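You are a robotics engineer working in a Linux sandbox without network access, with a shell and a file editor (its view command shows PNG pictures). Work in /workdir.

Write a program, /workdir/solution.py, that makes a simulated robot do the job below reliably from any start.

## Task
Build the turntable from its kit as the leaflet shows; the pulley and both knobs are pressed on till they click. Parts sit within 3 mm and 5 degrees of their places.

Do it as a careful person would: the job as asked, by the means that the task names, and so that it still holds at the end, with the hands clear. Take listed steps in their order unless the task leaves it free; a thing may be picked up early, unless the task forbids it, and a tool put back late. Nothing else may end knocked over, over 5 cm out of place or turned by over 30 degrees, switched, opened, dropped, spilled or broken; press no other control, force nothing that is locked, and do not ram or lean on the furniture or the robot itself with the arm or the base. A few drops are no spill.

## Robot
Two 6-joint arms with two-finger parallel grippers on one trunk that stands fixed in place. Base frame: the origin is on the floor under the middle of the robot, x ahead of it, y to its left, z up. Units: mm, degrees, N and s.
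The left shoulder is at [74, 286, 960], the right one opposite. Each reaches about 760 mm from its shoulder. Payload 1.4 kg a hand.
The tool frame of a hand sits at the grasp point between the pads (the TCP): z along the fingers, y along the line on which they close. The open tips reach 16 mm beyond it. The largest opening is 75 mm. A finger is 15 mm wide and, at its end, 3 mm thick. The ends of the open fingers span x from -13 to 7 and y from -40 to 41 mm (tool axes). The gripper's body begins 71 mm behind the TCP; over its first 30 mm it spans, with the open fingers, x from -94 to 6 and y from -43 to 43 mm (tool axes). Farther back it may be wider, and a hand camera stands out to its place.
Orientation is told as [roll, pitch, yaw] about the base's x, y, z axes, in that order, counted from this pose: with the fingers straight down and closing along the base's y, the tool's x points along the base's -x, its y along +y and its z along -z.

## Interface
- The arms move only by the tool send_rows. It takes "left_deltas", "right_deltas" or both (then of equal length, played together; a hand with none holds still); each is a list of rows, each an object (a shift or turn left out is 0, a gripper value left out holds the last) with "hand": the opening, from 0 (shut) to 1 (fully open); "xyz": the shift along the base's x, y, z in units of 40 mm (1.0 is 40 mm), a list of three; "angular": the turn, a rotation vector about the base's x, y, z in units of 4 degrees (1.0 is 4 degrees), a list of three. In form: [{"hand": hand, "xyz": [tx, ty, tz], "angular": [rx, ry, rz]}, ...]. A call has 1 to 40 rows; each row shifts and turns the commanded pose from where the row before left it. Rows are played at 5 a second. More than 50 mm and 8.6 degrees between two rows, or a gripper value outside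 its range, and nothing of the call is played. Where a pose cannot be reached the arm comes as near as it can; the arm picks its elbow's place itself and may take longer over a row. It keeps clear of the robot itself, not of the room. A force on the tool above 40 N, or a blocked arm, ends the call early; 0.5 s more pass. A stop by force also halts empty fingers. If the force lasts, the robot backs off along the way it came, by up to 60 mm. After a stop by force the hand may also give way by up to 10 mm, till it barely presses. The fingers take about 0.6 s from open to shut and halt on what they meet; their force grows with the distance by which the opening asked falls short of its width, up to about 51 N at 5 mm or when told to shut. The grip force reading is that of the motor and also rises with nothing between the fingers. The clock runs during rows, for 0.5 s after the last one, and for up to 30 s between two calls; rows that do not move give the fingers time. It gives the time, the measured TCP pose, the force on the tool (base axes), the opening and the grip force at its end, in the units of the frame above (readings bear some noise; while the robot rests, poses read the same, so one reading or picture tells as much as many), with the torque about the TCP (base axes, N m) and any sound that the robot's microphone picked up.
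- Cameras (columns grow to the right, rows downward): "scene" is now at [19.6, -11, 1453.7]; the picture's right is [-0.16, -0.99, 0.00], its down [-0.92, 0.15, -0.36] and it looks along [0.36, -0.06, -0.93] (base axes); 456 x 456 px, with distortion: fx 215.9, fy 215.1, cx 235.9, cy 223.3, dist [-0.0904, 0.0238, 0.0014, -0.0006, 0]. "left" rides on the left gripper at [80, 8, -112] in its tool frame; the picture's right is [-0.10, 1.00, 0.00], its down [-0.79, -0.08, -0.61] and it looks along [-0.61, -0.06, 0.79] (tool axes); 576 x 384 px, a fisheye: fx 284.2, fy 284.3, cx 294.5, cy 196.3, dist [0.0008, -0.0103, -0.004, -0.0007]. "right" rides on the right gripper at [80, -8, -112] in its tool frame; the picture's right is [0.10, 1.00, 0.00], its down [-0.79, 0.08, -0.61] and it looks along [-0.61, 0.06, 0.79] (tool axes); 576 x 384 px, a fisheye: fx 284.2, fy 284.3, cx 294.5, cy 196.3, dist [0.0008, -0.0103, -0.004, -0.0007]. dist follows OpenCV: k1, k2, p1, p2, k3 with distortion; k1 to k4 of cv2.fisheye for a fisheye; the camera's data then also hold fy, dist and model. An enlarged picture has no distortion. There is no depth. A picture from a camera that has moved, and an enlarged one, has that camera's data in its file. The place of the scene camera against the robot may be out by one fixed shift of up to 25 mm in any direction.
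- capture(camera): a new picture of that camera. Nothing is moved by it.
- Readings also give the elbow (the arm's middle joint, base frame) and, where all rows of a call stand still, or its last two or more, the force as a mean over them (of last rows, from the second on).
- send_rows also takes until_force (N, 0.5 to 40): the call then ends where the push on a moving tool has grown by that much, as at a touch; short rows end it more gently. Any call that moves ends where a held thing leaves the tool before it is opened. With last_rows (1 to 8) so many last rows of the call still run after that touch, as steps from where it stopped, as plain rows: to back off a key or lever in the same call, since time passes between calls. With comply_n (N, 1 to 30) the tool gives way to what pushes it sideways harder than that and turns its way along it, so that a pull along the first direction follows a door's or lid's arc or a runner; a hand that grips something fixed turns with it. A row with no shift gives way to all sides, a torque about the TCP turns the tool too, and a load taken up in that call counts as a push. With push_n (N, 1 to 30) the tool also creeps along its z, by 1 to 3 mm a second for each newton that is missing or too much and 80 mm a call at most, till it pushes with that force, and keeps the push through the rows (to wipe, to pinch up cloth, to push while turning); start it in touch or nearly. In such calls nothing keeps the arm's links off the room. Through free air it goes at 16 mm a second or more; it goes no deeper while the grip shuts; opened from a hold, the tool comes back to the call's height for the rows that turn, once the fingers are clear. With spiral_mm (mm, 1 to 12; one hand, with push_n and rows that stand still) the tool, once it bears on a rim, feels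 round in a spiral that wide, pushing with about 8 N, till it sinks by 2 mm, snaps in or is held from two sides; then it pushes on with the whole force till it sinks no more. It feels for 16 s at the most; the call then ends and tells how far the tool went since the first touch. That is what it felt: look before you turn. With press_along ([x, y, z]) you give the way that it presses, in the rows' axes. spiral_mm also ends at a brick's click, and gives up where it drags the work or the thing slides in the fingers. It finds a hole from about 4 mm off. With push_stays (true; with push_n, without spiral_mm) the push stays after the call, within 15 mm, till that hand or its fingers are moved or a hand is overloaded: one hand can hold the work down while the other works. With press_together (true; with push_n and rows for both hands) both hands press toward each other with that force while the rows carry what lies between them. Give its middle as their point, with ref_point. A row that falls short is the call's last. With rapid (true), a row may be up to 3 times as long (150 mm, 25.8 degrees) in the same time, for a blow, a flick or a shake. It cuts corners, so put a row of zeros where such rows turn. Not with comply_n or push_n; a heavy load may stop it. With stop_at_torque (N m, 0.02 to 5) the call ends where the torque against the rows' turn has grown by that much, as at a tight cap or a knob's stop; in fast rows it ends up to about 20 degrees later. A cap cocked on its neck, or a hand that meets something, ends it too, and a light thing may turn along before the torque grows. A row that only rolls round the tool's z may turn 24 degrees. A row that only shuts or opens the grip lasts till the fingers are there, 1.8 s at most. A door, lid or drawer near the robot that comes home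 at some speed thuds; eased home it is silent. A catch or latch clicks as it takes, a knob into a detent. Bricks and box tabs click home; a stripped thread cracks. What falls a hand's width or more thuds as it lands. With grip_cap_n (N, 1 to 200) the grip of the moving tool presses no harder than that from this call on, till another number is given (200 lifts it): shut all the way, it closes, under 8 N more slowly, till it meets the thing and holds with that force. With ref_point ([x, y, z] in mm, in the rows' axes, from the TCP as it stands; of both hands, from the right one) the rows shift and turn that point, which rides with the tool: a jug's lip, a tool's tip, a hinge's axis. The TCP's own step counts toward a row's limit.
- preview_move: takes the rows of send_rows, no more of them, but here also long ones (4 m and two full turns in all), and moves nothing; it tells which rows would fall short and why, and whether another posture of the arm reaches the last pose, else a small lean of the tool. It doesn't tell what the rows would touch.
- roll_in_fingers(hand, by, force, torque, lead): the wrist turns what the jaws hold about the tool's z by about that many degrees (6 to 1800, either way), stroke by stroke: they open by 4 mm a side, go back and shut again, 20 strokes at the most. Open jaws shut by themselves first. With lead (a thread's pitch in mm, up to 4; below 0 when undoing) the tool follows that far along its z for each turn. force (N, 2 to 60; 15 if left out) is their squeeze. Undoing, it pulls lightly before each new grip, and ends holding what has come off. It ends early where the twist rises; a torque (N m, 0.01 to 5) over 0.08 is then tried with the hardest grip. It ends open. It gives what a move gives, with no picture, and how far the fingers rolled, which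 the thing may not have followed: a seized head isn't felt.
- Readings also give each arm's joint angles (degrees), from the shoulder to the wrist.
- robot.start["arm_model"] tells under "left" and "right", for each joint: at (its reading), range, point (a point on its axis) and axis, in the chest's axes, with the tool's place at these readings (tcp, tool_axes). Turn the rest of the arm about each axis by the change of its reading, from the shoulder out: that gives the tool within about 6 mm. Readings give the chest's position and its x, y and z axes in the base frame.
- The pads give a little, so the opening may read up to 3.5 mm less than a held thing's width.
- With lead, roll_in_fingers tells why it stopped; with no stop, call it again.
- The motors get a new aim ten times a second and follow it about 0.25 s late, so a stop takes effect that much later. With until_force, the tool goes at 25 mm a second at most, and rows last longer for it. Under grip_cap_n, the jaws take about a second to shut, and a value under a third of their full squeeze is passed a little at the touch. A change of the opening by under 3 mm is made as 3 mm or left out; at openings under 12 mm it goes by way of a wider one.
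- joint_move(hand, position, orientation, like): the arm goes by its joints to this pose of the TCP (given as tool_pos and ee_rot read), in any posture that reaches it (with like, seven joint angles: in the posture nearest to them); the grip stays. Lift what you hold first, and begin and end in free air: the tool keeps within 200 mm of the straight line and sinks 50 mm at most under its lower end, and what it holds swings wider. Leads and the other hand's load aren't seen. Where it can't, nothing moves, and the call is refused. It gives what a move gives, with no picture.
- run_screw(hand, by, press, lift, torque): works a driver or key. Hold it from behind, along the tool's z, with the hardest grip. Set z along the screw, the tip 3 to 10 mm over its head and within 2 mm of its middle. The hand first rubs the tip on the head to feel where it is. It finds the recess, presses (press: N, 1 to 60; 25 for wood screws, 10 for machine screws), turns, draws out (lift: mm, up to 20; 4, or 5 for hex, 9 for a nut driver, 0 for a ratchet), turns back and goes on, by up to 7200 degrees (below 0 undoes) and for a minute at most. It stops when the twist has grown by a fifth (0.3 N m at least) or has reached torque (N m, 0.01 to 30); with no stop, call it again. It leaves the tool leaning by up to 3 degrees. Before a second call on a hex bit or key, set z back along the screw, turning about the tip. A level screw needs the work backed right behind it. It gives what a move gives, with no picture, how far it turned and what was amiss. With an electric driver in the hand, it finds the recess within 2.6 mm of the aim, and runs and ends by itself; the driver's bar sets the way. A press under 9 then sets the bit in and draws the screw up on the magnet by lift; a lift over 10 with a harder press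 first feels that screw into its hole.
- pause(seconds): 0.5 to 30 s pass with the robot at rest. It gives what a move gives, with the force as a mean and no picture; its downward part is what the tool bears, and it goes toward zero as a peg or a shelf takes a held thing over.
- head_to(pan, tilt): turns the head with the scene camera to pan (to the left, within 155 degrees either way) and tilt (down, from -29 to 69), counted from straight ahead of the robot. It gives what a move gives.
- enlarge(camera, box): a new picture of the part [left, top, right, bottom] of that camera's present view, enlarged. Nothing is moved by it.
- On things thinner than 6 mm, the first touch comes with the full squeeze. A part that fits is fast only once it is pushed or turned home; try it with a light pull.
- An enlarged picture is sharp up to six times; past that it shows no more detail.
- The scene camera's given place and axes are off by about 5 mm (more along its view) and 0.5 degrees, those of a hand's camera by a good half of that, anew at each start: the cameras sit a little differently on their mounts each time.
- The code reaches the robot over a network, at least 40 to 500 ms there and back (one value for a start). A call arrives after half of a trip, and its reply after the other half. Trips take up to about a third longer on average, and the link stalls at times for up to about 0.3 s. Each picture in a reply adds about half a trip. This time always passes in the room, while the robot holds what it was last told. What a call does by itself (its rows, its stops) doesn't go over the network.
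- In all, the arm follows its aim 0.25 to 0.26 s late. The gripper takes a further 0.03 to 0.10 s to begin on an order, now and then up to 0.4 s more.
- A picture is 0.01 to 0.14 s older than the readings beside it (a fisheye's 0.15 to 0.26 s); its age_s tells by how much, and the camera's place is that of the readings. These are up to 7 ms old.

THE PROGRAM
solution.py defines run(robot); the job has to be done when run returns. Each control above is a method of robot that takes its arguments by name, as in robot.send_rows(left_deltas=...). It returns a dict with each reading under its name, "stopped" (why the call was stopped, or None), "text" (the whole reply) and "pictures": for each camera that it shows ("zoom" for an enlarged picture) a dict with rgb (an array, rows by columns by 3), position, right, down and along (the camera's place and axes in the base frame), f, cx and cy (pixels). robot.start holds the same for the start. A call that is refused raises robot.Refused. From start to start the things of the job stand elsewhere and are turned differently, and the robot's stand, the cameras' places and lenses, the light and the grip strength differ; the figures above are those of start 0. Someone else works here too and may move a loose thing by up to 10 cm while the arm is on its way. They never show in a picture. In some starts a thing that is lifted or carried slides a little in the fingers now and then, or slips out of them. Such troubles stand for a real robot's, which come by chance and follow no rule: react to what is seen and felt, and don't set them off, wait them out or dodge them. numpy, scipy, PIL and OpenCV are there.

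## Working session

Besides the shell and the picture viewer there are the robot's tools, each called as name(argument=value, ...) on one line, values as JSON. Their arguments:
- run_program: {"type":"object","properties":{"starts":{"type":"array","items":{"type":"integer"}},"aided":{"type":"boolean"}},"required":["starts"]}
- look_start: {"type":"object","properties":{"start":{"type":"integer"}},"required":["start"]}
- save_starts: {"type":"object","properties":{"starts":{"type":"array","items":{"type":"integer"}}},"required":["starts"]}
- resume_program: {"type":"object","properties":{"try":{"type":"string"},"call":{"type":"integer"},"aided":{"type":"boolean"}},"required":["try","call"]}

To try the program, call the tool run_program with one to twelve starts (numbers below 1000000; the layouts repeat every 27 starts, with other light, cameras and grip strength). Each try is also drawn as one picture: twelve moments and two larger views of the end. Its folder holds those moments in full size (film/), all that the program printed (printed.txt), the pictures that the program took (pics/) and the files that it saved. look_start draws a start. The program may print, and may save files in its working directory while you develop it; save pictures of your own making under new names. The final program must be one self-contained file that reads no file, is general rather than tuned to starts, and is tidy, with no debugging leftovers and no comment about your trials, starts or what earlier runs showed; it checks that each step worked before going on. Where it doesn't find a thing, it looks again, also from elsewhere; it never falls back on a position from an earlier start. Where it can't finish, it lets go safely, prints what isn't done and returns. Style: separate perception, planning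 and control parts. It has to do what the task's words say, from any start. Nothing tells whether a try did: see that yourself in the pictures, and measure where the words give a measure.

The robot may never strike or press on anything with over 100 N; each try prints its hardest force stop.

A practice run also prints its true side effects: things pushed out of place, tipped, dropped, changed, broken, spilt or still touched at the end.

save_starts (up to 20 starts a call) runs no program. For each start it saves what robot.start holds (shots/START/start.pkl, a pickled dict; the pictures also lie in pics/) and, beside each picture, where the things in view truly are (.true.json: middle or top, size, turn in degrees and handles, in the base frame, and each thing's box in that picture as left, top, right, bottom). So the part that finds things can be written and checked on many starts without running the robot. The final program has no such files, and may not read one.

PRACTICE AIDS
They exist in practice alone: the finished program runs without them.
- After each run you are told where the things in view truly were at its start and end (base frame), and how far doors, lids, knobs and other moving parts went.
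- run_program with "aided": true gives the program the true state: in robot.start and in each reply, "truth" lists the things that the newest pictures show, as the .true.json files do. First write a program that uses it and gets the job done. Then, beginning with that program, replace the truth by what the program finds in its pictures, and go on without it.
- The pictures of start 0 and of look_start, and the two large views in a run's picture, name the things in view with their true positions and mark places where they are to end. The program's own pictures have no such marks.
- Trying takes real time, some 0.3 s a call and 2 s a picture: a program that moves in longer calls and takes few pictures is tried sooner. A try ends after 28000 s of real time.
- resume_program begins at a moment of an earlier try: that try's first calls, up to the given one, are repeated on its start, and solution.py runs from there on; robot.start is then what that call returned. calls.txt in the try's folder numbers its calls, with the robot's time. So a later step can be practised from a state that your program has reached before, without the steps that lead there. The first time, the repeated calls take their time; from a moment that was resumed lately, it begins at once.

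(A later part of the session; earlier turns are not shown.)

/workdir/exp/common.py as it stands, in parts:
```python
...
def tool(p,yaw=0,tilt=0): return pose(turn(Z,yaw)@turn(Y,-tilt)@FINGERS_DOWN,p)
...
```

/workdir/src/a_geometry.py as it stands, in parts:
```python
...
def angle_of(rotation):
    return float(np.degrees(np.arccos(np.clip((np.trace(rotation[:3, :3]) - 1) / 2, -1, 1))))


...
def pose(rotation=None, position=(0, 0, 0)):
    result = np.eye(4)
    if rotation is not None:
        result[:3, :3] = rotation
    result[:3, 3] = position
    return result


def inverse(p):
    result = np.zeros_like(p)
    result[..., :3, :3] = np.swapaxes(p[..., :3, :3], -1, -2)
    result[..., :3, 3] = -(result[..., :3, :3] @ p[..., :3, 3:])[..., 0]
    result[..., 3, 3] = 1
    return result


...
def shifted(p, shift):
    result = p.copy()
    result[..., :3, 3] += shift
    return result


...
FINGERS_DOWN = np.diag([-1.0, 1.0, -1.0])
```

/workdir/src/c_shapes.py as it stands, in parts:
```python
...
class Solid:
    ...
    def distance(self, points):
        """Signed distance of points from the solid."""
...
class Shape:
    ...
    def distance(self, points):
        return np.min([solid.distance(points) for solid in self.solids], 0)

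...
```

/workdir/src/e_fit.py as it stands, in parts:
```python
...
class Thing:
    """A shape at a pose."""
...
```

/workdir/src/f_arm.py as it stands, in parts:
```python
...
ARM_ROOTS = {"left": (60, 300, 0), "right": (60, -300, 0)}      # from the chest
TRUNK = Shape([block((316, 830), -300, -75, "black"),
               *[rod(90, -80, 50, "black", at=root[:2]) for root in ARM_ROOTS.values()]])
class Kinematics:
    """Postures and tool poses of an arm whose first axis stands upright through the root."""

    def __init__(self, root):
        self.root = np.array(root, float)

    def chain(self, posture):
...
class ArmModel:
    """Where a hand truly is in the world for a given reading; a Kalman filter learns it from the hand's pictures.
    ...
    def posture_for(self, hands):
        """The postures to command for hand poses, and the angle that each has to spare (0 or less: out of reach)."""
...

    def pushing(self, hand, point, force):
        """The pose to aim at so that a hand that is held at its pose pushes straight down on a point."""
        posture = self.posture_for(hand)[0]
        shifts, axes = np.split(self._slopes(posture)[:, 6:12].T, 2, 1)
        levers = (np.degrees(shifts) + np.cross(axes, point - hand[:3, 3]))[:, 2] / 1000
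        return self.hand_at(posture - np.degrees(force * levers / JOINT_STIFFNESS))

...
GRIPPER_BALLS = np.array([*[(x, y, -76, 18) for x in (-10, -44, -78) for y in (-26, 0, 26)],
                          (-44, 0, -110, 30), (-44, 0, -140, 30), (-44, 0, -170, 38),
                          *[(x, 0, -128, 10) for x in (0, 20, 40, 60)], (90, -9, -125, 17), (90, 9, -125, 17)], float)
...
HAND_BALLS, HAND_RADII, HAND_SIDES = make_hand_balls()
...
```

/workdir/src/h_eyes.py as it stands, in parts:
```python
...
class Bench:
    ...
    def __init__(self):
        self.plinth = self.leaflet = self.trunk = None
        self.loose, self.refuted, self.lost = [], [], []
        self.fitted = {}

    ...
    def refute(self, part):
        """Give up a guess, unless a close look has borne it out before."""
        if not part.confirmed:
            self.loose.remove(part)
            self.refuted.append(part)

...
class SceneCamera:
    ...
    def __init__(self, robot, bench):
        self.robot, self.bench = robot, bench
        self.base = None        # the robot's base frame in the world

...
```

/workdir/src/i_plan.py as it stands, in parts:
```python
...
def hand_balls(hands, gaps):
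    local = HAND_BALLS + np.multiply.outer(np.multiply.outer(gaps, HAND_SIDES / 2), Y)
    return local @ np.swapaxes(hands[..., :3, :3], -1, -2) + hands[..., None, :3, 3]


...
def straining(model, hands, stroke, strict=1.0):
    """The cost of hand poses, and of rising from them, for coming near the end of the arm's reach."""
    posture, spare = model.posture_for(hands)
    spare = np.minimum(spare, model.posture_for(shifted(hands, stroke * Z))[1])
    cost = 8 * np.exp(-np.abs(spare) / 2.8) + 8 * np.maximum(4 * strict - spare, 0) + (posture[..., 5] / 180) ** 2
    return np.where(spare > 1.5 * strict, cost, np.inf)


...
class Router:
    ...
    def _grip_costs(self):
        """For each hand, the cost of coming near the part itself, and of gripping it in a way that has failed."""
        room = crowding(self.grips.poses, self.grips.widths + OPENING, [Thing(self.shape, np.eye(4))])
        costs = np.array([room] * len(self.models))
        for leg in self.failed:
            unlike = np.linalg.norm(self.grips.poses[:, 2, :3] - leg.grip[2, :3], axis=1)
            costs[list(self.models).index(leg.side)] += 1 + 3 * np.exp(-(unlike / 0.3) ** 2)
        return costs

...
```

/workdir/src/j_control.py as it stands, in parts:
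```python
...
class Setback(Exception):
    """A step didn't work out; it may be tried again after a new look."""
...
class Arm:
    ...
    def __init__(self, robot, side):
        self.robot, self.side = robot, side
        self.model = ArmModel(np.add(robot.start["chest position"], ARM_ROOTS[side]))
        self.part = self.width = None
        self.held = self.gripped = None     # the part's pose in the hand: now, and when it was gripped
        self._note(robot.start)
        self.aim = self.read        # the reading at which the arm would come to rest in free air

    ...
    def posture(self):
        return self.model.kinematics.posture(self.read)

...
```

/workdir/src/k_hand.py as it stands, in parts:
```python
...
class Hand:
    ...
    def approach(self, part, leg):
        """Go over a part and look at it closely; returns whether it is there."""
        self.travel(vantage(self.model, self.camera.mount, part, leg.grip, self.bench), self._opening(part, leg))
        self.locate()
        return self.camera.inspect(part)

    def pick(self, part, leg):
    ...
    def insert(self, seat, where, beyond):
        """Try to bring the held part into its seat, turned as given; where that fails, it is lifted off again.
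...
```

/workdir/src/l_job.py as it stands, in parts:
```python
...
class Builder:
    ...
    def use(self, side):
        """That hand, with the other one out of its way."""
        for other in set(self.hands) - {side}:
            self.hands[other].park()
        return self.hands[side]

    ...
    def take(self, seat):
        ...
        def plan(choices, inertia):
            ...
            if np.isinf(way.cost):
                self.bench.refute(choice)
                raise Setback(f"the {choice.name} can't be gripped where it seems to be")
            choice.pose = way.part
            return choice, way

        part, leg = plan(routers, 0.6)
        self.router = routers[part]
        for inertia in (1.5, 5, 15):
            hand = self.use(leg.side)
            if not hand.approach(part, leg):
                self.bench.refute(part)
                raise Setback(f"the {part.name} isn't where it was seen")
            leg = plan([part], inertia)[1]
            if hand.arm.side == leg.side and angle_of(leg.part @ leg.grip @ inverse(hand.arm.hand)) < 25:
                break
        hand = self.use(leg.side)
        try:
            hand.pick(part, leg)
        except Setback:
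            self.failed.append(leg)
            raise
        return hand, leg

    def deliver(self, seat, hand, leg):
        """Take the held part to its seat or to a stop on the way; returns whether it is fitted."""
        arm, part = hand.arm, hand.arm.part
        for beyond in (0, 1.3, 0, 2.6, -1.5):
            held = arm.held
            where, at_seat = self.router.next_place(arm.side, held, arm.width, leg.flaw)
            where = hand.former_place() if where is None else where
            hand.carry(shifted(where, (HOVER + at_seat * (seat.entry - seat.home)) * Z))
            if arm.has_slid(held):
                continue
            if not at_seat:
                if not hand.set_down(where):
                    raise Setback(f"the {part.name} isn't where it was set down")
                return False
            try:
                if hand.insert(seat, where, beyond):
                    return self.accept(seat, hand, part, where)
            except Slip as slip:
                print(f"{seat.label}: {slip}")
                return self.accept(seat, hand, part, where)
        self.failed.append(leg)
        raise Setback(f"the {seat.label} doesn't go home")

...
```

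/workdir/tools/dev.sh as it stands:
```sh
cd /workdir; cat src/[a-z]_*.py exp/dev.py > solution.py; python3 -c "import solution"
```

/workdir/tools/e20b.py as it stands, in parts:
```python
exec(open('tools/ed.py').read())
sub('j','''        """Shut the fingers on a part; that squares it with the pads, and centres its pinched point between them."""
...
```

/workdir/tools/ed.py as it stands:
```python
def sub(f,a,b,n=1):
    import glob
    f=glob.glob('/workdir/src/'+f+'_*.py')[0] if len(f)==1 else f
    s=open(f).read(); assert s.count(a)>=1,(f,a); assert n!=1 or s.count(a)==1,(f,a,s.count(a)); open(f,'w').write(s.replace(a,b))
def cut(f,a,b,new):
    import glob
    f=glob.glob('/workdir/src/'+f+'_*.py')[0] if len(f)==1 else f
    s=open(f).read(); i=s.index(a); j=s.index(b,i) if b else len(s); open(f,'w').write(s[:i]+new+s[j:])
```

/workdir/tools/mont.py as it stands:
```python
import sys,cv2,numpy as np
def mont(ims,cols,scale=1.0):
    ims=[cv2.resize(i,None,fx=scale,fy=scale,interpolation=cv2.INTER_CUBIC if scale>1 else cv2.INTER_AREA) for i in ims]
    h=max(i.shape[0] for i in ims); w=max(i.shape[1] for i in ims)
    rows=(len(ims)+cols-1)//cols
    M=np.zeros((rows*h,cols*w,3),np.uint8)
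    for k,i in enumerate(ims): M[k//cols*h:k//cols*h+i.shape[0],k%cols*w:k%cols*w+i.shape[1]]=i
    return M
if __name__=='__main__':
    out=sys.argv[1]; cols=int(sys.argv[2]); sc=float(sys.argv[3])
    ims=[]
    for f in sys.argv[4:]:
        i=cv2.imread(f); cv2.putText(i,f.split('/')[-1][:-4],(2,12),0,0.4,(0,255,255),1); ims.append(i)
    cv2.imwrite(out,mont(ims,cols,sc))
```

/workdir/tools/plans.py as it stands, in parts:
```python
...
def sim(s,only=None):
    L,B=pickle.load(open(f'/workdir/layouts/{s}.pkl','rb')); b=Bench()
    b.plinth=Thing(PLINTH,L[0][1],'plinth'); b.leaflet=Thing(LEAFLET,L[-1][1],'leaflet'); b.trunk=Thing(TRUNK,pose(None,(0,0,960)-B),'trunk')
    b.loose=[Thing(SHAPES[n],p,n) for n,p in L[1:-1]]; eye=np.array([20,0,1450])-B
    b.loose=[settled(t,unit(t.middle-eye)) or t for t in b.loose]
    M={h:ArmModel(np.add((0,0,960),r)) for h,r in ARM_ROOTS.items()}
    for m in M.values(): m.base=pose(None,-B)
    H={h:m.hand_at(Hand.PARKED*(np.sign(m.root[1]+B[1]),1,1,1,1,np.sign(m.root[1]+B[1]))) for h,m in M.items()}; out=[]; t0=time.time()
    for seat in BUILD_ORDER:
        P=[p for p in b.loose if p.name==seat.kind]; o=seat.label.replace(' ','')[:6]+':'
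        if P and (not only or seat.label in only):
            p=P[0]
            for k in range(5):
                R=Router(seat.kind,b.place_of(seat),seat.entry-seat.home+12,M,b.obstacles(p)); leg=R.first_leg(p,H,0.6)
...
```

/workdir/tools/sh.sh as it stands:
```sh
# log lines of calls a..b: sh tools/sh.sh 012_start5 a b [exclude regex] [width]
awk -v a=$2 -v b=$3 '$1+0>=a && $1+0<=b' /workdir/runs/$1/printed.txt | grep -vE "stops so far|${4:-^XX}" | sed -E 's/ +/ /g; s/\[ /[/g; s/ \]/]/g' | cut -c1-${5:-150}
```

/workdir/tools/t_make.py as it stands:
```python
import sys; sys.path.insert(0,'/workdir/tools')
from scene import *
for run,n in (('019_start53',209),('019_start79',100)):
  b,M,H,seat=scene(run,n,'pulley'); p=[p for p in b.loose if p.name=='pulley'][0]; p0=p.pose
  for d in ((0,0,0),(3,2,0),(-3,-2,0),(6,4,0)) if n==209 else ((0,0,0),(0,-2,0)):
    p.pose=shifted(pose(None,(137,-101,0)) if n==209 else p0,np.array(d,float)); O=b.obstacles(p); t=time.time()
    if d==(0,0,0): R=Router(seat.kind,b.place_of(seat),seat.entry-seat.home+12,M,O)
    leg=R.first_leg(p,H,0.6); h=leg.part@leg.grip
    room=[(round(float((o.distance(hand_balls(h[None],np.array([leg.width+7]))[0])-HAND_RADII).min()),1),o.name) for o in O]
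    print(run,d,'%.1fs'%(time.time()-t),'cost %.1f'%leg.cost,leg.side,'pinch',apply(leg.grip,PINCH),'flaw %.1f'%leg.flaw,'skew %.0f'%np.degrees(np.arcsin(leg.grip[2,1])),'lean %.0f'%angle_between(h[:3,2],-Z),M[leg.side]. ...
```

View /workdir/runs/020_start53/film.png

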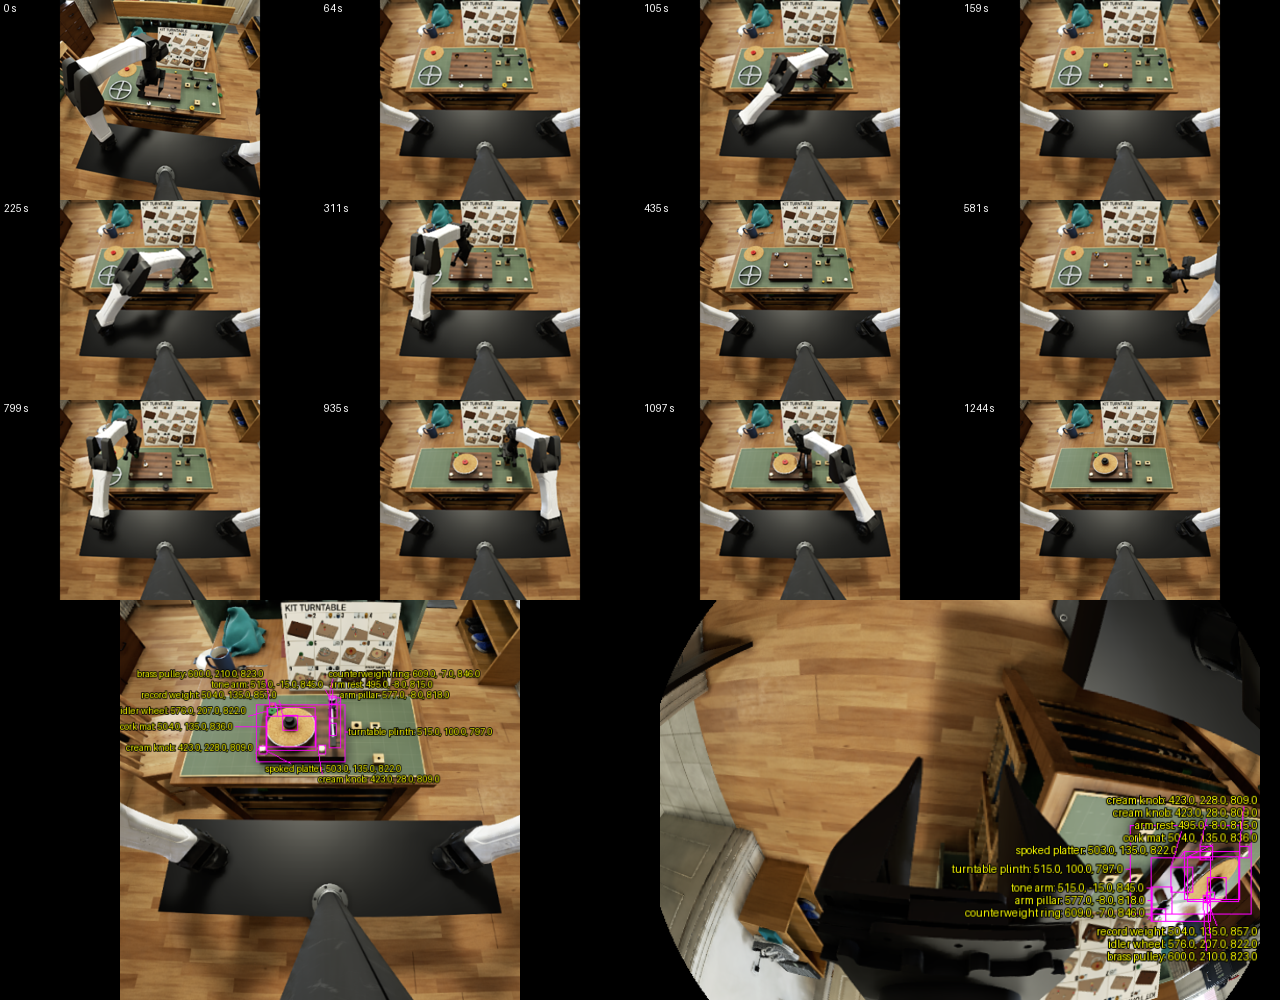

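```bash
cd /workdir && grep -E " leg pulley|  grip |SETBACK" runs/020_start106/printed.txt | awk '$1>165 && $1<380' | cut -c1-130; cat > /tmp/b.py <<'EOF'
import sys,glob; sys.path.insert(0,'/workdir/tools')
from lib import *
T=Thing(TRUNK,pose(None,(0,0,960)))
rows=[]
for f in sorted(glob.glob('runs/01[0-9]*/log.pkl')+glob.glob('runs/02*/log.pkl')):
    try: log=pickle.load(open(f,'rb'))[0]
    except Exception as e: continue
    for i,(n,k,r) in enumerate(log):
        if n!='send_rows': continue
        side=list(k)[0].split('_')[0]
        h=pose(Rotation.from_euler('xyz',r[side+'_ee_rot'],degrees=True).as_matrix()@FINGERS_DOWN,r[side+'_tool_pos'])
        B=hand_balls(h[None],np.array([r[side+'_finger_gap']]))[0]; d=T.distance(B)-HAND_RADII; j=d.argmin()
        body="robot's body" in r['text']
        if body or d[j]<16: rows.append((f.split('/')[1],i,side,body,round(d[j],1),HAND_BALLS[j],B[j].round(),h[:3,3].round(),r[side+'_ee_rot']))
last=None
for r in rows:
    if (r[0],r[3],r[1]//12)!=last: print(*r)
    last=(r[0],r[3],r[1]//12)
EOF
OMP_NUM_THREADS=1 python /tmp/b.py | cut -c1-170 | tail -50
```

```text
 172  267   leg pulley left [13.  -0.  12.5] ax[-90.   0.] lean 1 cost 39.9 b 2 23.3s
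 178  316   leg pulley left [13.1  0.2 13.1] ax[-86.6   0.2] lean 3 cost 10.2 b 2 0.9s
 183  325 SETBACK the left hand didn't get where it was to go
 198  341   leg pulley left [ 3.9 -0.  22.3] ax[-30.   0.] lean 25 cost 6.0 b 0 0.2s
 202  369   leg pulley left [12.6  0.3 14.2] ax[-82.6  -0.1] lean 7 cost 13.6 b 2 23.8s
 207  402   leg pulley left [12.8  0.7 14.2] ax[-83.3   0.1] lean 6 cost 12.2 b 2 0.9s
 220  419 SETBACK the left hand didn't get where it was to go
 235  434   leg pulley left [12.8  0.3 14.2] ax[-83.9  -0.3] lean 6 cost 15.7 b 2 23.0s
 241  482   leg pulley left [13.   0.2 14.2] ax[-82.4   0.4] lean 7 cost 15.1 b 2 0.9s
 256  501 SETBACK the left hand didn't get where it was to go
 271  516   leg pulley left [13.  -0.  12.5] ax[-90.   0.] lean 0 cost 49.6 b 2 20.2s
 275  562   leg pulley left [12.8  0.1 13.5] ax[-84.8   0.5] lean 4 cost 17.8 b 2 0.8s
 284  574 SETBACK the left hand didn't get where it was to go
 299  589   leg pulley left [12.6  0.3 14.1] ax[-83.8   0.9] lean 6 cost 20.7 b 2 20.3s
 305  636   leg pulley left [12.9  0.6 13.9] ax[-84.6   0.5] lean 5 cost 20.2 b 2 0.8s
 316  651 SETBACK the left hand didn't get where it was to go
 331  665   leg pulley right [-9.  -0.7 12.9] ax[89.5  1.3] lean 8 cost 21.3 b 2 20.8s
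 334  707   leg pulley right [-8.9 -0.8 13.1] ax[89.3  1.3] lean 8 cost 21.1 b 2 1.0s
 343  720   grip 14.4 58.0 [-9.4 -0.3 13.4] ax[89.8  1.5]
 362  741   leg pulley right [ 8.9 -0.  19.4] ax[-55.   0.] lean 33 cost 9.2 b 0 0.1s
 366  756   leg pulley right [ 8.9 -0.  19.4] ax[-55.   0.] lean 33 cost 8.5 b 0 0.1s
 373  766   grip 14.2 58.5 [ 9.5 -0.  20.5] ax[-54.6   0. ]Traceback (most recent call last):
  File "/tmp/b.py", line 8, in <module>
    for i,(n,k,r) in enumerate(log):
          ^^^^^^^
ValueError: too many values to unpack (expected 3)
```

```bash
cd /workdir && sed -i "s/runs\/01\[0-9\]\*/runs\/01[3-9]*/" /tmp/b.py && OMP_NUM_THREADS=1 python /tmp/b.py | cut -c1-170 | tail -50; sh tools/sh.sh 020_start106 240 257 'zzz' 150
```

```text
020_start106 252 left True -5.0 [-78. -26. -76.] [ 171. -151.  887.] [ 260. -180.  825.] [4.8, 8.3, -177.7]
020_start106 254 left False -5.0 [-78. -26. -76.] [ 171. -151.  887.] [ 260. -180.  825.] [4.8, 8.3, -177.7]
020_start106 256 left True -5.0 [-78. -26. -76.] [ 171. -151.  887.] [ 260. -180.  825.] [4.8, 8.3, -177.7]
020_start106 273 left False 5.8 [-78. -26. -76.] [ 182. -154.  889.] [ 262. -183.  817.] [3.5, 1.8, -179.1]
020_start106 276 left True -0.1 [-78. -26. -76.] [ 176. -155.  884.] [ 262. -183.  818.] [3.7, 5.5, -178.3]
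020_start106 282 left False -0.1 [-78. -26. -76.] [ 176. -154.  884.] [ 262. -182.  817.] [3.7, 5.5, -178.3]
020_start106 284 left True -0.1 [-78. -26. -76.] [ 176. -154.  884.] [ 262. -182.  817.] [3.7, 5.5, -178.3]
020_start106 301 left False 6.6 [-79.53 -15.12 -60.  ] [ 167. -143.  899.] [ 254. -170.  852.] [3.2, 7.4, -178.3]
020_start106 303 left True -3.8 [-78. -26. -76.] [ 172. -153.  887.] [ 260. -180.  823.] [3.2, 7.5, -178.3]
020_start106 310 left False -1.0 [-78. -26. -76.] [ 175. -151.  886.] [ 262. -179.  821.] [3.2, 6.4, -178.1]
020_start106 312 left True -1.0 [-78. -26. -76.] [ 175. -151.  886.] [ 262. -179.  821.] [3.2, 6.4, -178.1]
020_start106 314 left False -1.0 [-78. -26. -76.] [ 175. -151.  886.] [ 262. -179.  821.] [3.2, 6.4, -178.1]
020_start106 316 left True -1.0 [-78. -26. -76.] [ 175. -151.  886.] [ 262. -179.  821.] [3.2, 6.4, -178.1]
020_start106 496 left False 15.3 [  90.    9. -125.] [ 188. -105.  896.] [ 293. -119.  784.] [-2.4, -7.0, 0.1]
020_start106 753 right False 13.0 [  90.    9. -125.] [ 188. -336.  880.] [ 306. -284.  796.] [3.0, -21.4, 25.2]
020_start106 756 right False 13.7 [  90.    9. -125.] [ 189. -338.  868.] [ 307. -285.  784.] [3.3, -21.4, 24.8]
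020_start79 166 left False 14.8 [-79.53 -15.12 -60.  ] [ 175. -137.  903.] [ 260. -164.  852.] [3.7, 4.8, -177.8]
020_start79 168 left False 2.7 [-78. -26. -76.] [ 179. -154.  882.] [ 264. -182.  816.] [3.7, 5.2, -177.8]
020_start79 171 left True 2.4 [-78. -26. -76.] [ 178. -154.  876.] [ 264. -183.  809.] [4.5, 4.8, -177.6]
020_start79 190 left False 15.6 [-79.53 -15.12 -60.  ] [ 173. -138.  906.] [ 258. -169.  858.] [6.6, 5.6, -178.3]
020_start79 192 left False 1.3 [-78. -26. -76.] [ 176. -146.  892.] [ 262. -178.  827.] [6.6, 5.6, -178.3]
020_start79 197 left True 1.1 [-78. -26. -76.] [ 177. -149.  882.] [ 262. -182.  817.] [6.1, 5.6, -179.4]
020_start79 201 left False 1.0 [-78. -26. -76.] [ 177. -148.  880.] [ 262. -181.  816.] [6.0, 5.6, -179.4]
020_start79 203 left True 1.2 [-78. -26. -76.] [ 177. -148.  881.] [ 262. -181.  816.] [6.1, 5.6, -179.4]
020_start79 205 left False 1.2 [-78. -26. -76.] [ 177. -148.  881.] [ 262. -181.  816.] [6.1, 5.6, -179.4]
020_start79 222 left False 14.1 [-79.53 -15.12 -60.  ] [ 171. -140.  905.] [ 257. -170.  856.] [6.3, 5.4, -178.3]
020_start79 229 left True 0.5 [-78. -26. -76.] [ 176. -151.  884.] [ 262. -182.  819.] [5.5, 5.8, -178.9]
020_start79 233 left False 0.5 [-78. -26. -76.] [ 176. -151.  884.] [ 262. -182.  819.] [5.6, 5.8, -178.9]
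020_start79 235 left True 0.5 [-78. -26. -76.] [ 176. -151.  884.] [ 262. -182.  819.] [5.6, 5.8, -178.9]
020_start79 237 left False 0.5 [-78. -26. -76.] [ 176. -151.  884.] [ 262. -182.  819.] [5.6, 5.8, -178.9]
020_start79 239 left True 0.5 [-78. -26. -76.] [ 176. -151.  884.] [ 262. -182.  819.] [5.6, 5.8, -178.9]
020_start79 256 left False 15.5 [-79.53 -15.12 -60.  ] [ 172. -138.  907.] [ 258. -168.  857.] [5.8, 5.4, -178.1]
020_start79 263 left True 0.6 [-78. -26. -76.] [ 177. -151.  882.] [ 262. -182.  817.] [4.8, 5.9, -179.4]
020_start79 265 left True 0.5 [-78. -26. -76.] [ 177. -151.  882.] [ 262. -182.  817.] [4.8, 5.9, -179.4]
020_start79 267 left False 1.5 [-78. -26. -76.] [ 178. -150.  880.] [ 263. -181.  815.] [4.8, 5.9, -179.4]
020_start79 269 left True 1.5 [-78. -26. -76.] [ 178. -150.  880.] [ 263. -181.  815.] [4.8, 5.9, -179.4]
020_start79 271 left False 1.3 [-78. -26. -76.] [ 177. -150.  879.] [ 263. -181.  814.] [4.8, 5.9, -179.4]
020_start79 288 left False 15.6 [-79.53 -15.12 -60.  ] [ 172. -138.  907.] [ 257. -170.  857.] [5.4, 5.4, -179.9]
020_start79 295 left True -0.4 [-78.  26. -76.] [ 176. -199.  886.] [ 261. -181.  816.] [5.3, 5.8, 179.7]
020_start79 299 left False 0.1 [-78.  26. -76.] [ 176. -199.  885.] [ 262. -181.  815.] [5.3, 5.8, 179.7]
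020_start79 301 left True 0.1 [-78.  26. -76.] [ 176. -199.  885.] [ 262. -181.  815.] [5.3, 5.8, 179.7]
020_start79 303 left False 0.4 [-78.  26. -76.] [ 176. -199.  883.] [ 262. -181.  813.] [5.2, 5.8, 179.7]
020_start79 305 left True 0.4 [-78.  26. -76.] [ 176. -199.  883.] [ 262. -181.  813.] [5.2, 5.8, 179.7]
020_start79 324 left False 0.3 [-78. -26. -76.] [ 174. -148.  893.] [ 260. -179.  828.] [5.3, 5.6, -178.7]
020_start79 326 left True -0.4 [-78. -26. -76.] [ 176. -150.  885.] [ 261. -182.  820.] [5.2, 5.6, -179.0]
020_start79 333 left False -0.3 [-78. -26. -76.] [ 176. -150.  886.] [ 261. -182.  820.] [4.8, 5.5, -179.4]
020_start79 335 left True -0.3 [-78. -26. -76.] [ 176. -150.  886.] [ 261. -182.  820.] [4.8, 5.5, -179.4]
020_start79 337 left False -0.3 [-78. -26. -76.] [ 176. -150.  886.] [ 261. -182.  820.] [4.8, 5.5, -179.4]
020_start79 339 left True -0.3 [-78. -26. -76.] [ 176. -150.  886.] [ 261. -182.  820.] [4.8, 5.5, -179.4]
020_start79 341 left False -0.3 [-78. -26. -76.] [ 176. -150.  886.] [ 261. -182.  820.] [4.8, 5.5, -179.4]
 240 482 loc #474 0.83,0.83/412 [-217.3 -215.4 55.] d [-0.3 -0.2 -0.3] 0.1 F [-0.9 1.4 0.6] gap 22.6
 241 482 track True #560 0.78,0.75/217 [-201.6 -217.9 -1.] t89.1 free [-202. -217.9 -2.4] t89.2
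 241 482 kinds pulley 0.58 bearing 0.09
 241 482 inspect True #476 0.40,0.78,0.63,0.63,0.44,0.43,0.29,0.32,0.43,0.44,0.43,0.44,0.12,0.12,0.09,0.12,0.21,0.21,0.29,0.42,0.43,0.42,0.16,0.24,0.1
 241 482 leg pulley left [13. 0.2 14.2] ax[-82.4 0.4] lean 7 cost 15.1 b 2 0.9s
 242 489 !! row 3 (row 3: the arm would meet the robot's body; short by 8.0 mm and 0.0 degrees)
 243 489 loc #562 0.82,0.82/422 [-216. -215.4 56.9] d [1.4 0.5 -0.1] 0.1 F [0.1 1.1 -0.2] gap 22.6
 244 490 !! row 1 (row 1: the arm would meet the robot's body; short by 13.0 mm and 0.0 degrees)
 245 490 loc #564 0.82,0.82/424 [-215.9 -215.4 56.9] d [0.2 0.1 0.] 0.0 F [-1.2 0.3 -0.4] gap 22.6
 247 492 loc #566 0.82,0.82/419 [-216.1 -214.8 55.8] d [0.1 0.1 -0.2] 0.1 F [1. -0.2 0.1] gap 22.6
 248 494 !! row 1 (row 1: the arm would meet the robot's body; short by 24.0 mm and 0.0 degrees)
 249 494 loc #568 0.83,0.83/418 [-216.1 -214.8 55.8] d [0.3 0.1 -0.2] 0.0 F [0.6 -1.2 0.9] gap 22.6
 251 496 loc #570 0.83,0.83/419 [-216. -214.8 55.8] d [0.1 -0. -0.] 0.0 F [0.2 -1.2 0.5] gap 22.6
 252 497 !! row 1 (row 1: the arm would meet the robot's body; short by 27.0 mm and 0.0 degrees)
 253 497 loc #572 0.83,0.82/417 [-216.1 -214.8 55.7] d [0.3 0.1 -0.1] 0.0 F [0. -1.1 -0.4] gap 22.6
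 255 499 loc #574 0.82,0.82/417 [-216. -214.8 55.7] d [0. 0. -0.] 0.0 F [0.4 0. 0.1] gap 22.6
 256 501 !! row 1 (row 1: the arm would meet the robot's body; short by 30.0 mm and 0.0 degrees)
 256 501 SETBACK the left hand didn't get where it was to go
```

```bash
cd /workdir && sh tools/sh.sh 020_start53 190 250 'loc|kinds' 150; echo; sh tools/sh.sh 020_start55 312 332 'loc|kinds' 150;  echo; sh tools/sh.sh 020_start79 803 823 'loc|kinds' 150; echo; sh tools/sh.sh 020_start79 885 915 'loc|kinds' 150
```

```text
 192 316 check spindle True #199 0.75/336 [0.2 0.6 -0.1] 0.6
 192 316 leg pulley right [9.7 -1.1 17.8] ax[-44.7 12.5] lean 47 cost 33.7 b 2 20.3s
 197 358 track True #203 0.85,0.83/157 [136.9 -101.4 0.] t0.0 free [137.6 -100.9 -0.6] t0.1
 197 358 inspect True #202 0.85,0.85,0.83/157 pulley [136.9 -101.4 0.] t0.0
 197 358 leg pulley right [9.4 -0.9 23.7] ax[-45.1 6.9] lean 45 cost 33.4 b 2 0.8s
 202 366 track False #209 0.00,0.00/0 [136.9 -101.4 0.] t0.0 free [136.9 -101.4 0.] t0.0
 205 368 track False #213 0.00,0.00/0 [136.9 -101.4 0.] t0.0 free [136.9 -101.4 0.] t0.0
 206 371 grip 14.6 54.2 [10.2 -1.4 23.3] ax[-45.5 6.8]
 209 373 held #217 0.71,0.75,0.71/116 [10.2 -1.5 23.4] ax[-45.5 6.3] at [134.8 -103.5 19.5] t0.9
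 209 373 next [-165. -167.8 0.] t0.0 lean 46 False 0.3s
 214 383 held #224 0.83,0.84/191 [10. -1.5 23.6] ax[-45. 6.2] at [-164.8 -168.4 12.] t0.7
 217 385 held #228 0.84,0.84/191 [9.9 -1.4 23.7] ax[-44.2 5.8] at [-165.3 -167.6 2.4] t0.8
 220 388 held #232 0.77,0.77/189 [9.9 -1.4 23.7] ax[-44.1 5.6] at [-164.5 -167.2 0.4] t0.4
 220 388 lower to -1.5 at [0.5 0.6 0.4] [0.4 0. -0.1] F [-0.6 -0.7 1.3] 
 225 394 track True #237 0.81,0.82/196 [-164. -166.7 0.] t0.0 free [-164.1 -166.6 -0.] t0.8
 225 394 inspect True #236 0.81,0.81,0.82/196 pulley [-164. -166.7 0.] t0.0
 225 394 leg pulley left [4.4 -0. 21.7] ax[-20. 0.] lean 20 cost 2.6 b 0 0.2s
 230 417 inspect False #241 0.10,0.09,0.09,0.05,0.05,0.08,0.09,0.05,0.06,0.05,0.05,0.07,0.09,0.02,0.03,0.11,0.11,0.12,0.12,0.11,0.11,0.05,0.06,0.03,0.
 230 417 SETBACK the pulley isn't where it was seen
 245 435 survey True 13s [-19.9 -0. 0.] t0.0 -90.0 mat [125 315 8] t0 0.94; platter [-90 300 7] t0 0.92; idler [-34 -452 2] t21 0.96; ring [60 -449 3]
 245 435 leg pulley left [4.4 0. 21.7] ax[-20. 0.] lean 21 cost 2.7 b 0 0.2s
 249 466 track True #327 0.76,0.71/196 [-145.1 -228.9 0.] t0.0 free [-145.3 -228. 0.8] t0.8
 249 466 inspect True #326 0.76,0.76,0.71/196 pulley [-145.1 -228.9 0.] t0.0
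 249 466 leg pulley left [4.4 0. 21.7] ax[-20. 0.] lean 20 cost 2.0 b 0 0.2s

 312 447 check knob True #353 0.66/335 [0.8 0.2 0.4] 2.6
 312 447 leg idler right [6.6 -0. 18.9] ax[-35. 0.] lean 36 cost 5.6 b 0 0.0s
 315 453 inspect False #356 0.11,0.09,0.09,0.09,0.09,0.09,0.09,0.08,0.08,0.06,0.06,0.05,0.05,0.05,0.05,0.11,0.10,0.08,0.08,0.09,0.08,0.03,0.03,0.04,0.
 315 453 SETBACK the idler isn't where it was seen
 329 468 survey True 5s [-19.8 33. 0.] t0.0 6.4 mat [177 269 8] t0 0.92; platter [-90 300 7] t0 0.88; weight [-155 -377 13] t1 0.84; ring [92 -450 3] 
 329 468 leg idler right [6.6 0. 18.9] ax[-35. 0.] lean 36 cost 5.9 b 0 0.0s

 803 1292 check tone arm True #1539 0.76/731 [2.1 1.3 -0.6] 0.6
 803 1292 leg weight right [8.5 -0. 27.6] ax[-25. 0.] lean 26 cost 2.5 b 0 0.1s
 806 1298 inspect False #1542 0.10,0.09,0.08,0.09,0.10,0.08,0.09,0.04,0.05,0.06,0.07,0.05,0.04,0.06,0.07,0.16,0.15,0.13,0.14,0.13,0.13,0.10,0.11,0.08,
 806 1298 SETBACK the weight isn't where it was seen
 820 1312 survey True 3s [-19.9 0. 0.] t0.0 -90.0 ring [-200 -246 3] t26 0.83; weight [-96 -364 13] t1 0.78 MISSING []
 820 1312 leg weight right [8.5 -0. 27.6] ax[-25. 0.] lean 24 cost 2.6 b 0 0.1s
 823 1325 track True #1668 0.64,0.64/351 [-95.3 -363.7 0.] t0.0 free [-95.3 -363.8 0.] t0.4
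 823 1325 inspect True #1667 0.64,0.64,0.64/351 weight [-95.3 -363.7 0.] t0.0
 823 1325 leg weight right [8.5 -0. 27.6] ax[-25. 0.] lean 25 cost 2.0 b 0 0.1s

 885 1417 held #1892 0.83,0.83/242 [6.7 -0.1 17.1] ax[-33.2 0.4] at [72. -105.4 111.2] t0.7
 886 1417 seat #1894 0.56/336 [74.3 -108.3 80.5] [1.2 -0.3]
 889 1420 held #1897 0.88,0.88/242 [6.7 -0. 17.1] ax[-33. 0.2] at [70.2 -106.8 98.3] t0.2
 892 1422 held #1901 0.88,0.88/241 [6.6 -0.1 17.2] ax[-33. 0.2] at [70.6 -107.9 98.3] t0.1
 895 1424 held #1905 0.88,0.88/242 [6.7 -0. 17.1] ax[-33. 0.2] at [69.7 -107.1 98.8] t0.1
 898 1426 held #1909 0.86,0.86/242 [6.7 -0. 17.2] ax[-33. 0.1] at [70.3 -107.5 101.4] t0.2
 898 1426 lined [-4. 0.8 0.6] [0. -0.2 0.1] 8
 900 1429 RETRY ring
 900 1429 next [-123.8 -209. 0.] t0.0 lean 33 False 4.2s
 905 1440 held #1915 0.93,0.93/240 [6.5 -0.1 17.5] ax[-32.9 0.2] at [-122.4 -208.1 13.1] t0.1
 908 1442 held #1919 0.74,0.74/243 [6.8 0. 17.1] ax[-33. 0.1] at [-124.1 -207.4 2.4] t0.3
 911 1445 held #1923 0.70,0.70/246 [7. -0. 16.8] ax[-33.1 0.2] at [-123.3 -209.7 0.2] t0.1
 911 1445 lower to -1.5 at [0.5 -0.7 0.2] [-0.1 0.1 -0.2] F [-0.5 2.3 0.5] 
```

```bash
cd /workdir && cat > tools/e21.py <<'EOF'
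exec(open('tools/ed.py').read())
sub('f','''    def __init__(self, root):
        self.kinematics = Kinematics(root)
''','''    def __init__(self, chest, side):
        self.chest, self.kinematics = chest, Kinematics(np.add(chest, ARM_ROOTS[side]))
''')
sub('j','ArmModel(np.add(robot.start["chest position"], ARM_ROOTS[side]))','ArmModel(robot.start["chest position"], side)')
sub('f','''    def pushing(self''','''    def balks_at(self, postures):
        """Which postures the robot won't take as, by its own readings, they bring the hand too near its trunk."""
        tools = self.kinematics.tool(postures)
        centres = GRIPPER_BALLS[:, :3] @ tools[:, :3, :3].swapaxes(1, 2) + tools[:, None, :3, 3] - self.chest
        room = TRUNK.distance(centres.reshape(-1, 3)).reshape(centres.shape[:2]) - GRIPPER_BALLS[:, 3]
        return room.min(1) < 3

    def pushing(self''')
sub('i','''    spare = np.minimum(spare, model.posture_for(shifted(hands, stroke * Z))[1])
''','''    risen, spare_risen = model.posture_for(shifted(hands, stroke * Z))
    spare = np.minimum(spare, spare_risen)
    within = np.flatnonzero(spare > 0)
    spare[within[model.balks_at(posture[within]) | model.balks_at(risen[within])]] = 0
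''')
sub('i','''        for leg in self.failed:
            unlike''','''        for count, leg in enumerate(self.failed, 1):
            unlike''')
sub('i','+= 1 + 3 * np.exp(-(unlike / 0.3) ** 2)','+= count * (1 + 3 * np.exp(-(unlike / 0.3) ** 2))')
cut('l','        for inertia in (1.5, 5, 15):','    def deliver','''        try:
            for inertia in (1.5, 5, 15):
                hand = self.use(leg.side)
                if not hand.approach(part, leg):
                    self.bench.refute(part)
                    raise Setback(f"the {part.name} isn't where it was seen")
                leg = plan([part], inertia)[1]
                if hand.arm.side == leg.side and angle_of(leg.part @ leg.grip @ inverse(hand.arm.hand)) < 25:
                    break
            self.use(leg.side).pick(part, leg)
        except Setback:
            if part in self.bench.loose:
                self.failed.append(leg)
            raise
        return self.hands[leg.side], leg

''')
EOF
python tools/e21.py && sh tools/dev.sh && sed -i "s/ArmModel(np.add((0,0,960),r))/ArmModel((0,0,960),h)/" tools/*.py && grep -n "ArmModel(" tools/*.py | grep -v "(0,0,960),h" | cut -c1-100; OMP_NUM_THREADS=1 python tools/t_make.py; sh tools/sh.sh 020_start106 170 184 'zzz' 150
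```

```text
tools/e21.py:7:sub('j','ArmModel(np.add(robot.start["chest position"], ARM_ROOTS[side]))','ArmModel(
019_start53 (0, 0, 0) 29.2s cost 29.3 right pinch [-2.88 -2.71 14.89] flaw 14.8 skew 12 lean 46 5.3 [(1.3, 'plinth'), (2.9, 'table and board'), (8.3, 'holders')]
019_start53 (3, 2, 0) 1.1s cost 26.6 right pinch [ 0.98 -1.39 14.29] flaw 5.5 skew 6 lean 48 4.6 [(2.1, 'plinth'), (3.0, 'holders'), (3.5, 'table and board')]
019_start53 (-3, -2, 0) 1.1s cost 32.8 right pinch [ 3.3  -1.98 14.35] flaw 17.0 skew 10 lean 47 6.0 [(1.2, 'plinth'), (2.9, 'table and board'), (6.3, 'holders')]
019_start53 (6, 4, 0) 1.1s cost 25.7 right pinch [-0.34 -1.01 14.63] flaw 3.8 skew 0 lean 48 4.5 [(1.6, 'plinth'), (3.7, 'holders'), (5.2, 'table and board')]
019_start79 (0, 0, 0) 31.6s cost 20.1 left pinch [-3.18 -1.26 11.34] flaw 0.8 skew -1 lean 8 10.7 [(2.1, 'ring'), (2.5, 'table and board'), (15.7, 'trunk')]
019_start79 (0, -2, 0) 0.9s cost 22.0 left pinch [-3.26 -1.11 13.81] flaw 1.7 skew 1 lean 3 9.5 [(1.3, 'ring'), (3.7, 'table and board'), (13.0, 'trunk')]
 171 267 loc #187 0.62,0.62/909 [-34.6 32.1 121.2] d [-0.2 0.2 -0.7] 0.3 F [0.2 0.7 -0.3] gap 22.7
 172 267 check spindle True #189 0.81/275 [0.2 0.4 -0.4] 0.7
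 172 267 leg pulley left [13. -0. 12.5] ax[-90. 0.] lean 1 cost 39.9 b 2 23.3s
 177 316 loc #190 0.84,0.85/377 [-210.1 -215.8 45.3] d [5. 0.5 -3.3] 0.5 F [-0.4 0.8 0.1] gap 22.6
 178 316 track True #276 0.76,0.74/215 [-201.6 -217.8 -1.] t89.6 free [-202. -217.8 -1.9] t89.6
 178 316 kinds pulley 0.59 bearing 0.10
 178 316 inspect True #192 0.40,0.76,0.64,0.64,0.50,0.49,0.30,0.28,0.51,0.49,0.50,0.49,0.14,0.13,0.11,0.13,0.21,0.26,0.40,0.41,0.37,0.37,0.18,0.19,0.1
 178 316 leg pulley left [13.1 0.2 13.1] ax[-86.6 0.2] lean 3 cost 10.2 b 2 0.9s
 179 322 !! row 3 (row 3: the arm would meet the robot's body; short by 9.0 mm and 0.0 degrees)
 180 322 loc #278 0.84,0.84/358 [-214.4 -217.5 43.6] d [1.4 0.9 -0.7] 0.1 F [0.2 -2.3 0.5] gap 22.6
 181 324 !! row 1 (row 1: the arm would meet the robot's body; short by 8.0 mm and 0.0 degrees)
 182 324 loc #280 0.83,0.83/362 [-214.4 -217.5 43.6] d [0.2 0.1 -0.1] 0.0 F [1.1 -2. -0.3] gap 22.6
 183 325 !! row 1 (row 1: the arm would meet the robot's body; short by 4.0 mm and 0.0 degrees)
 183 325 SETBACK the left hand didn't get where it was to go
```

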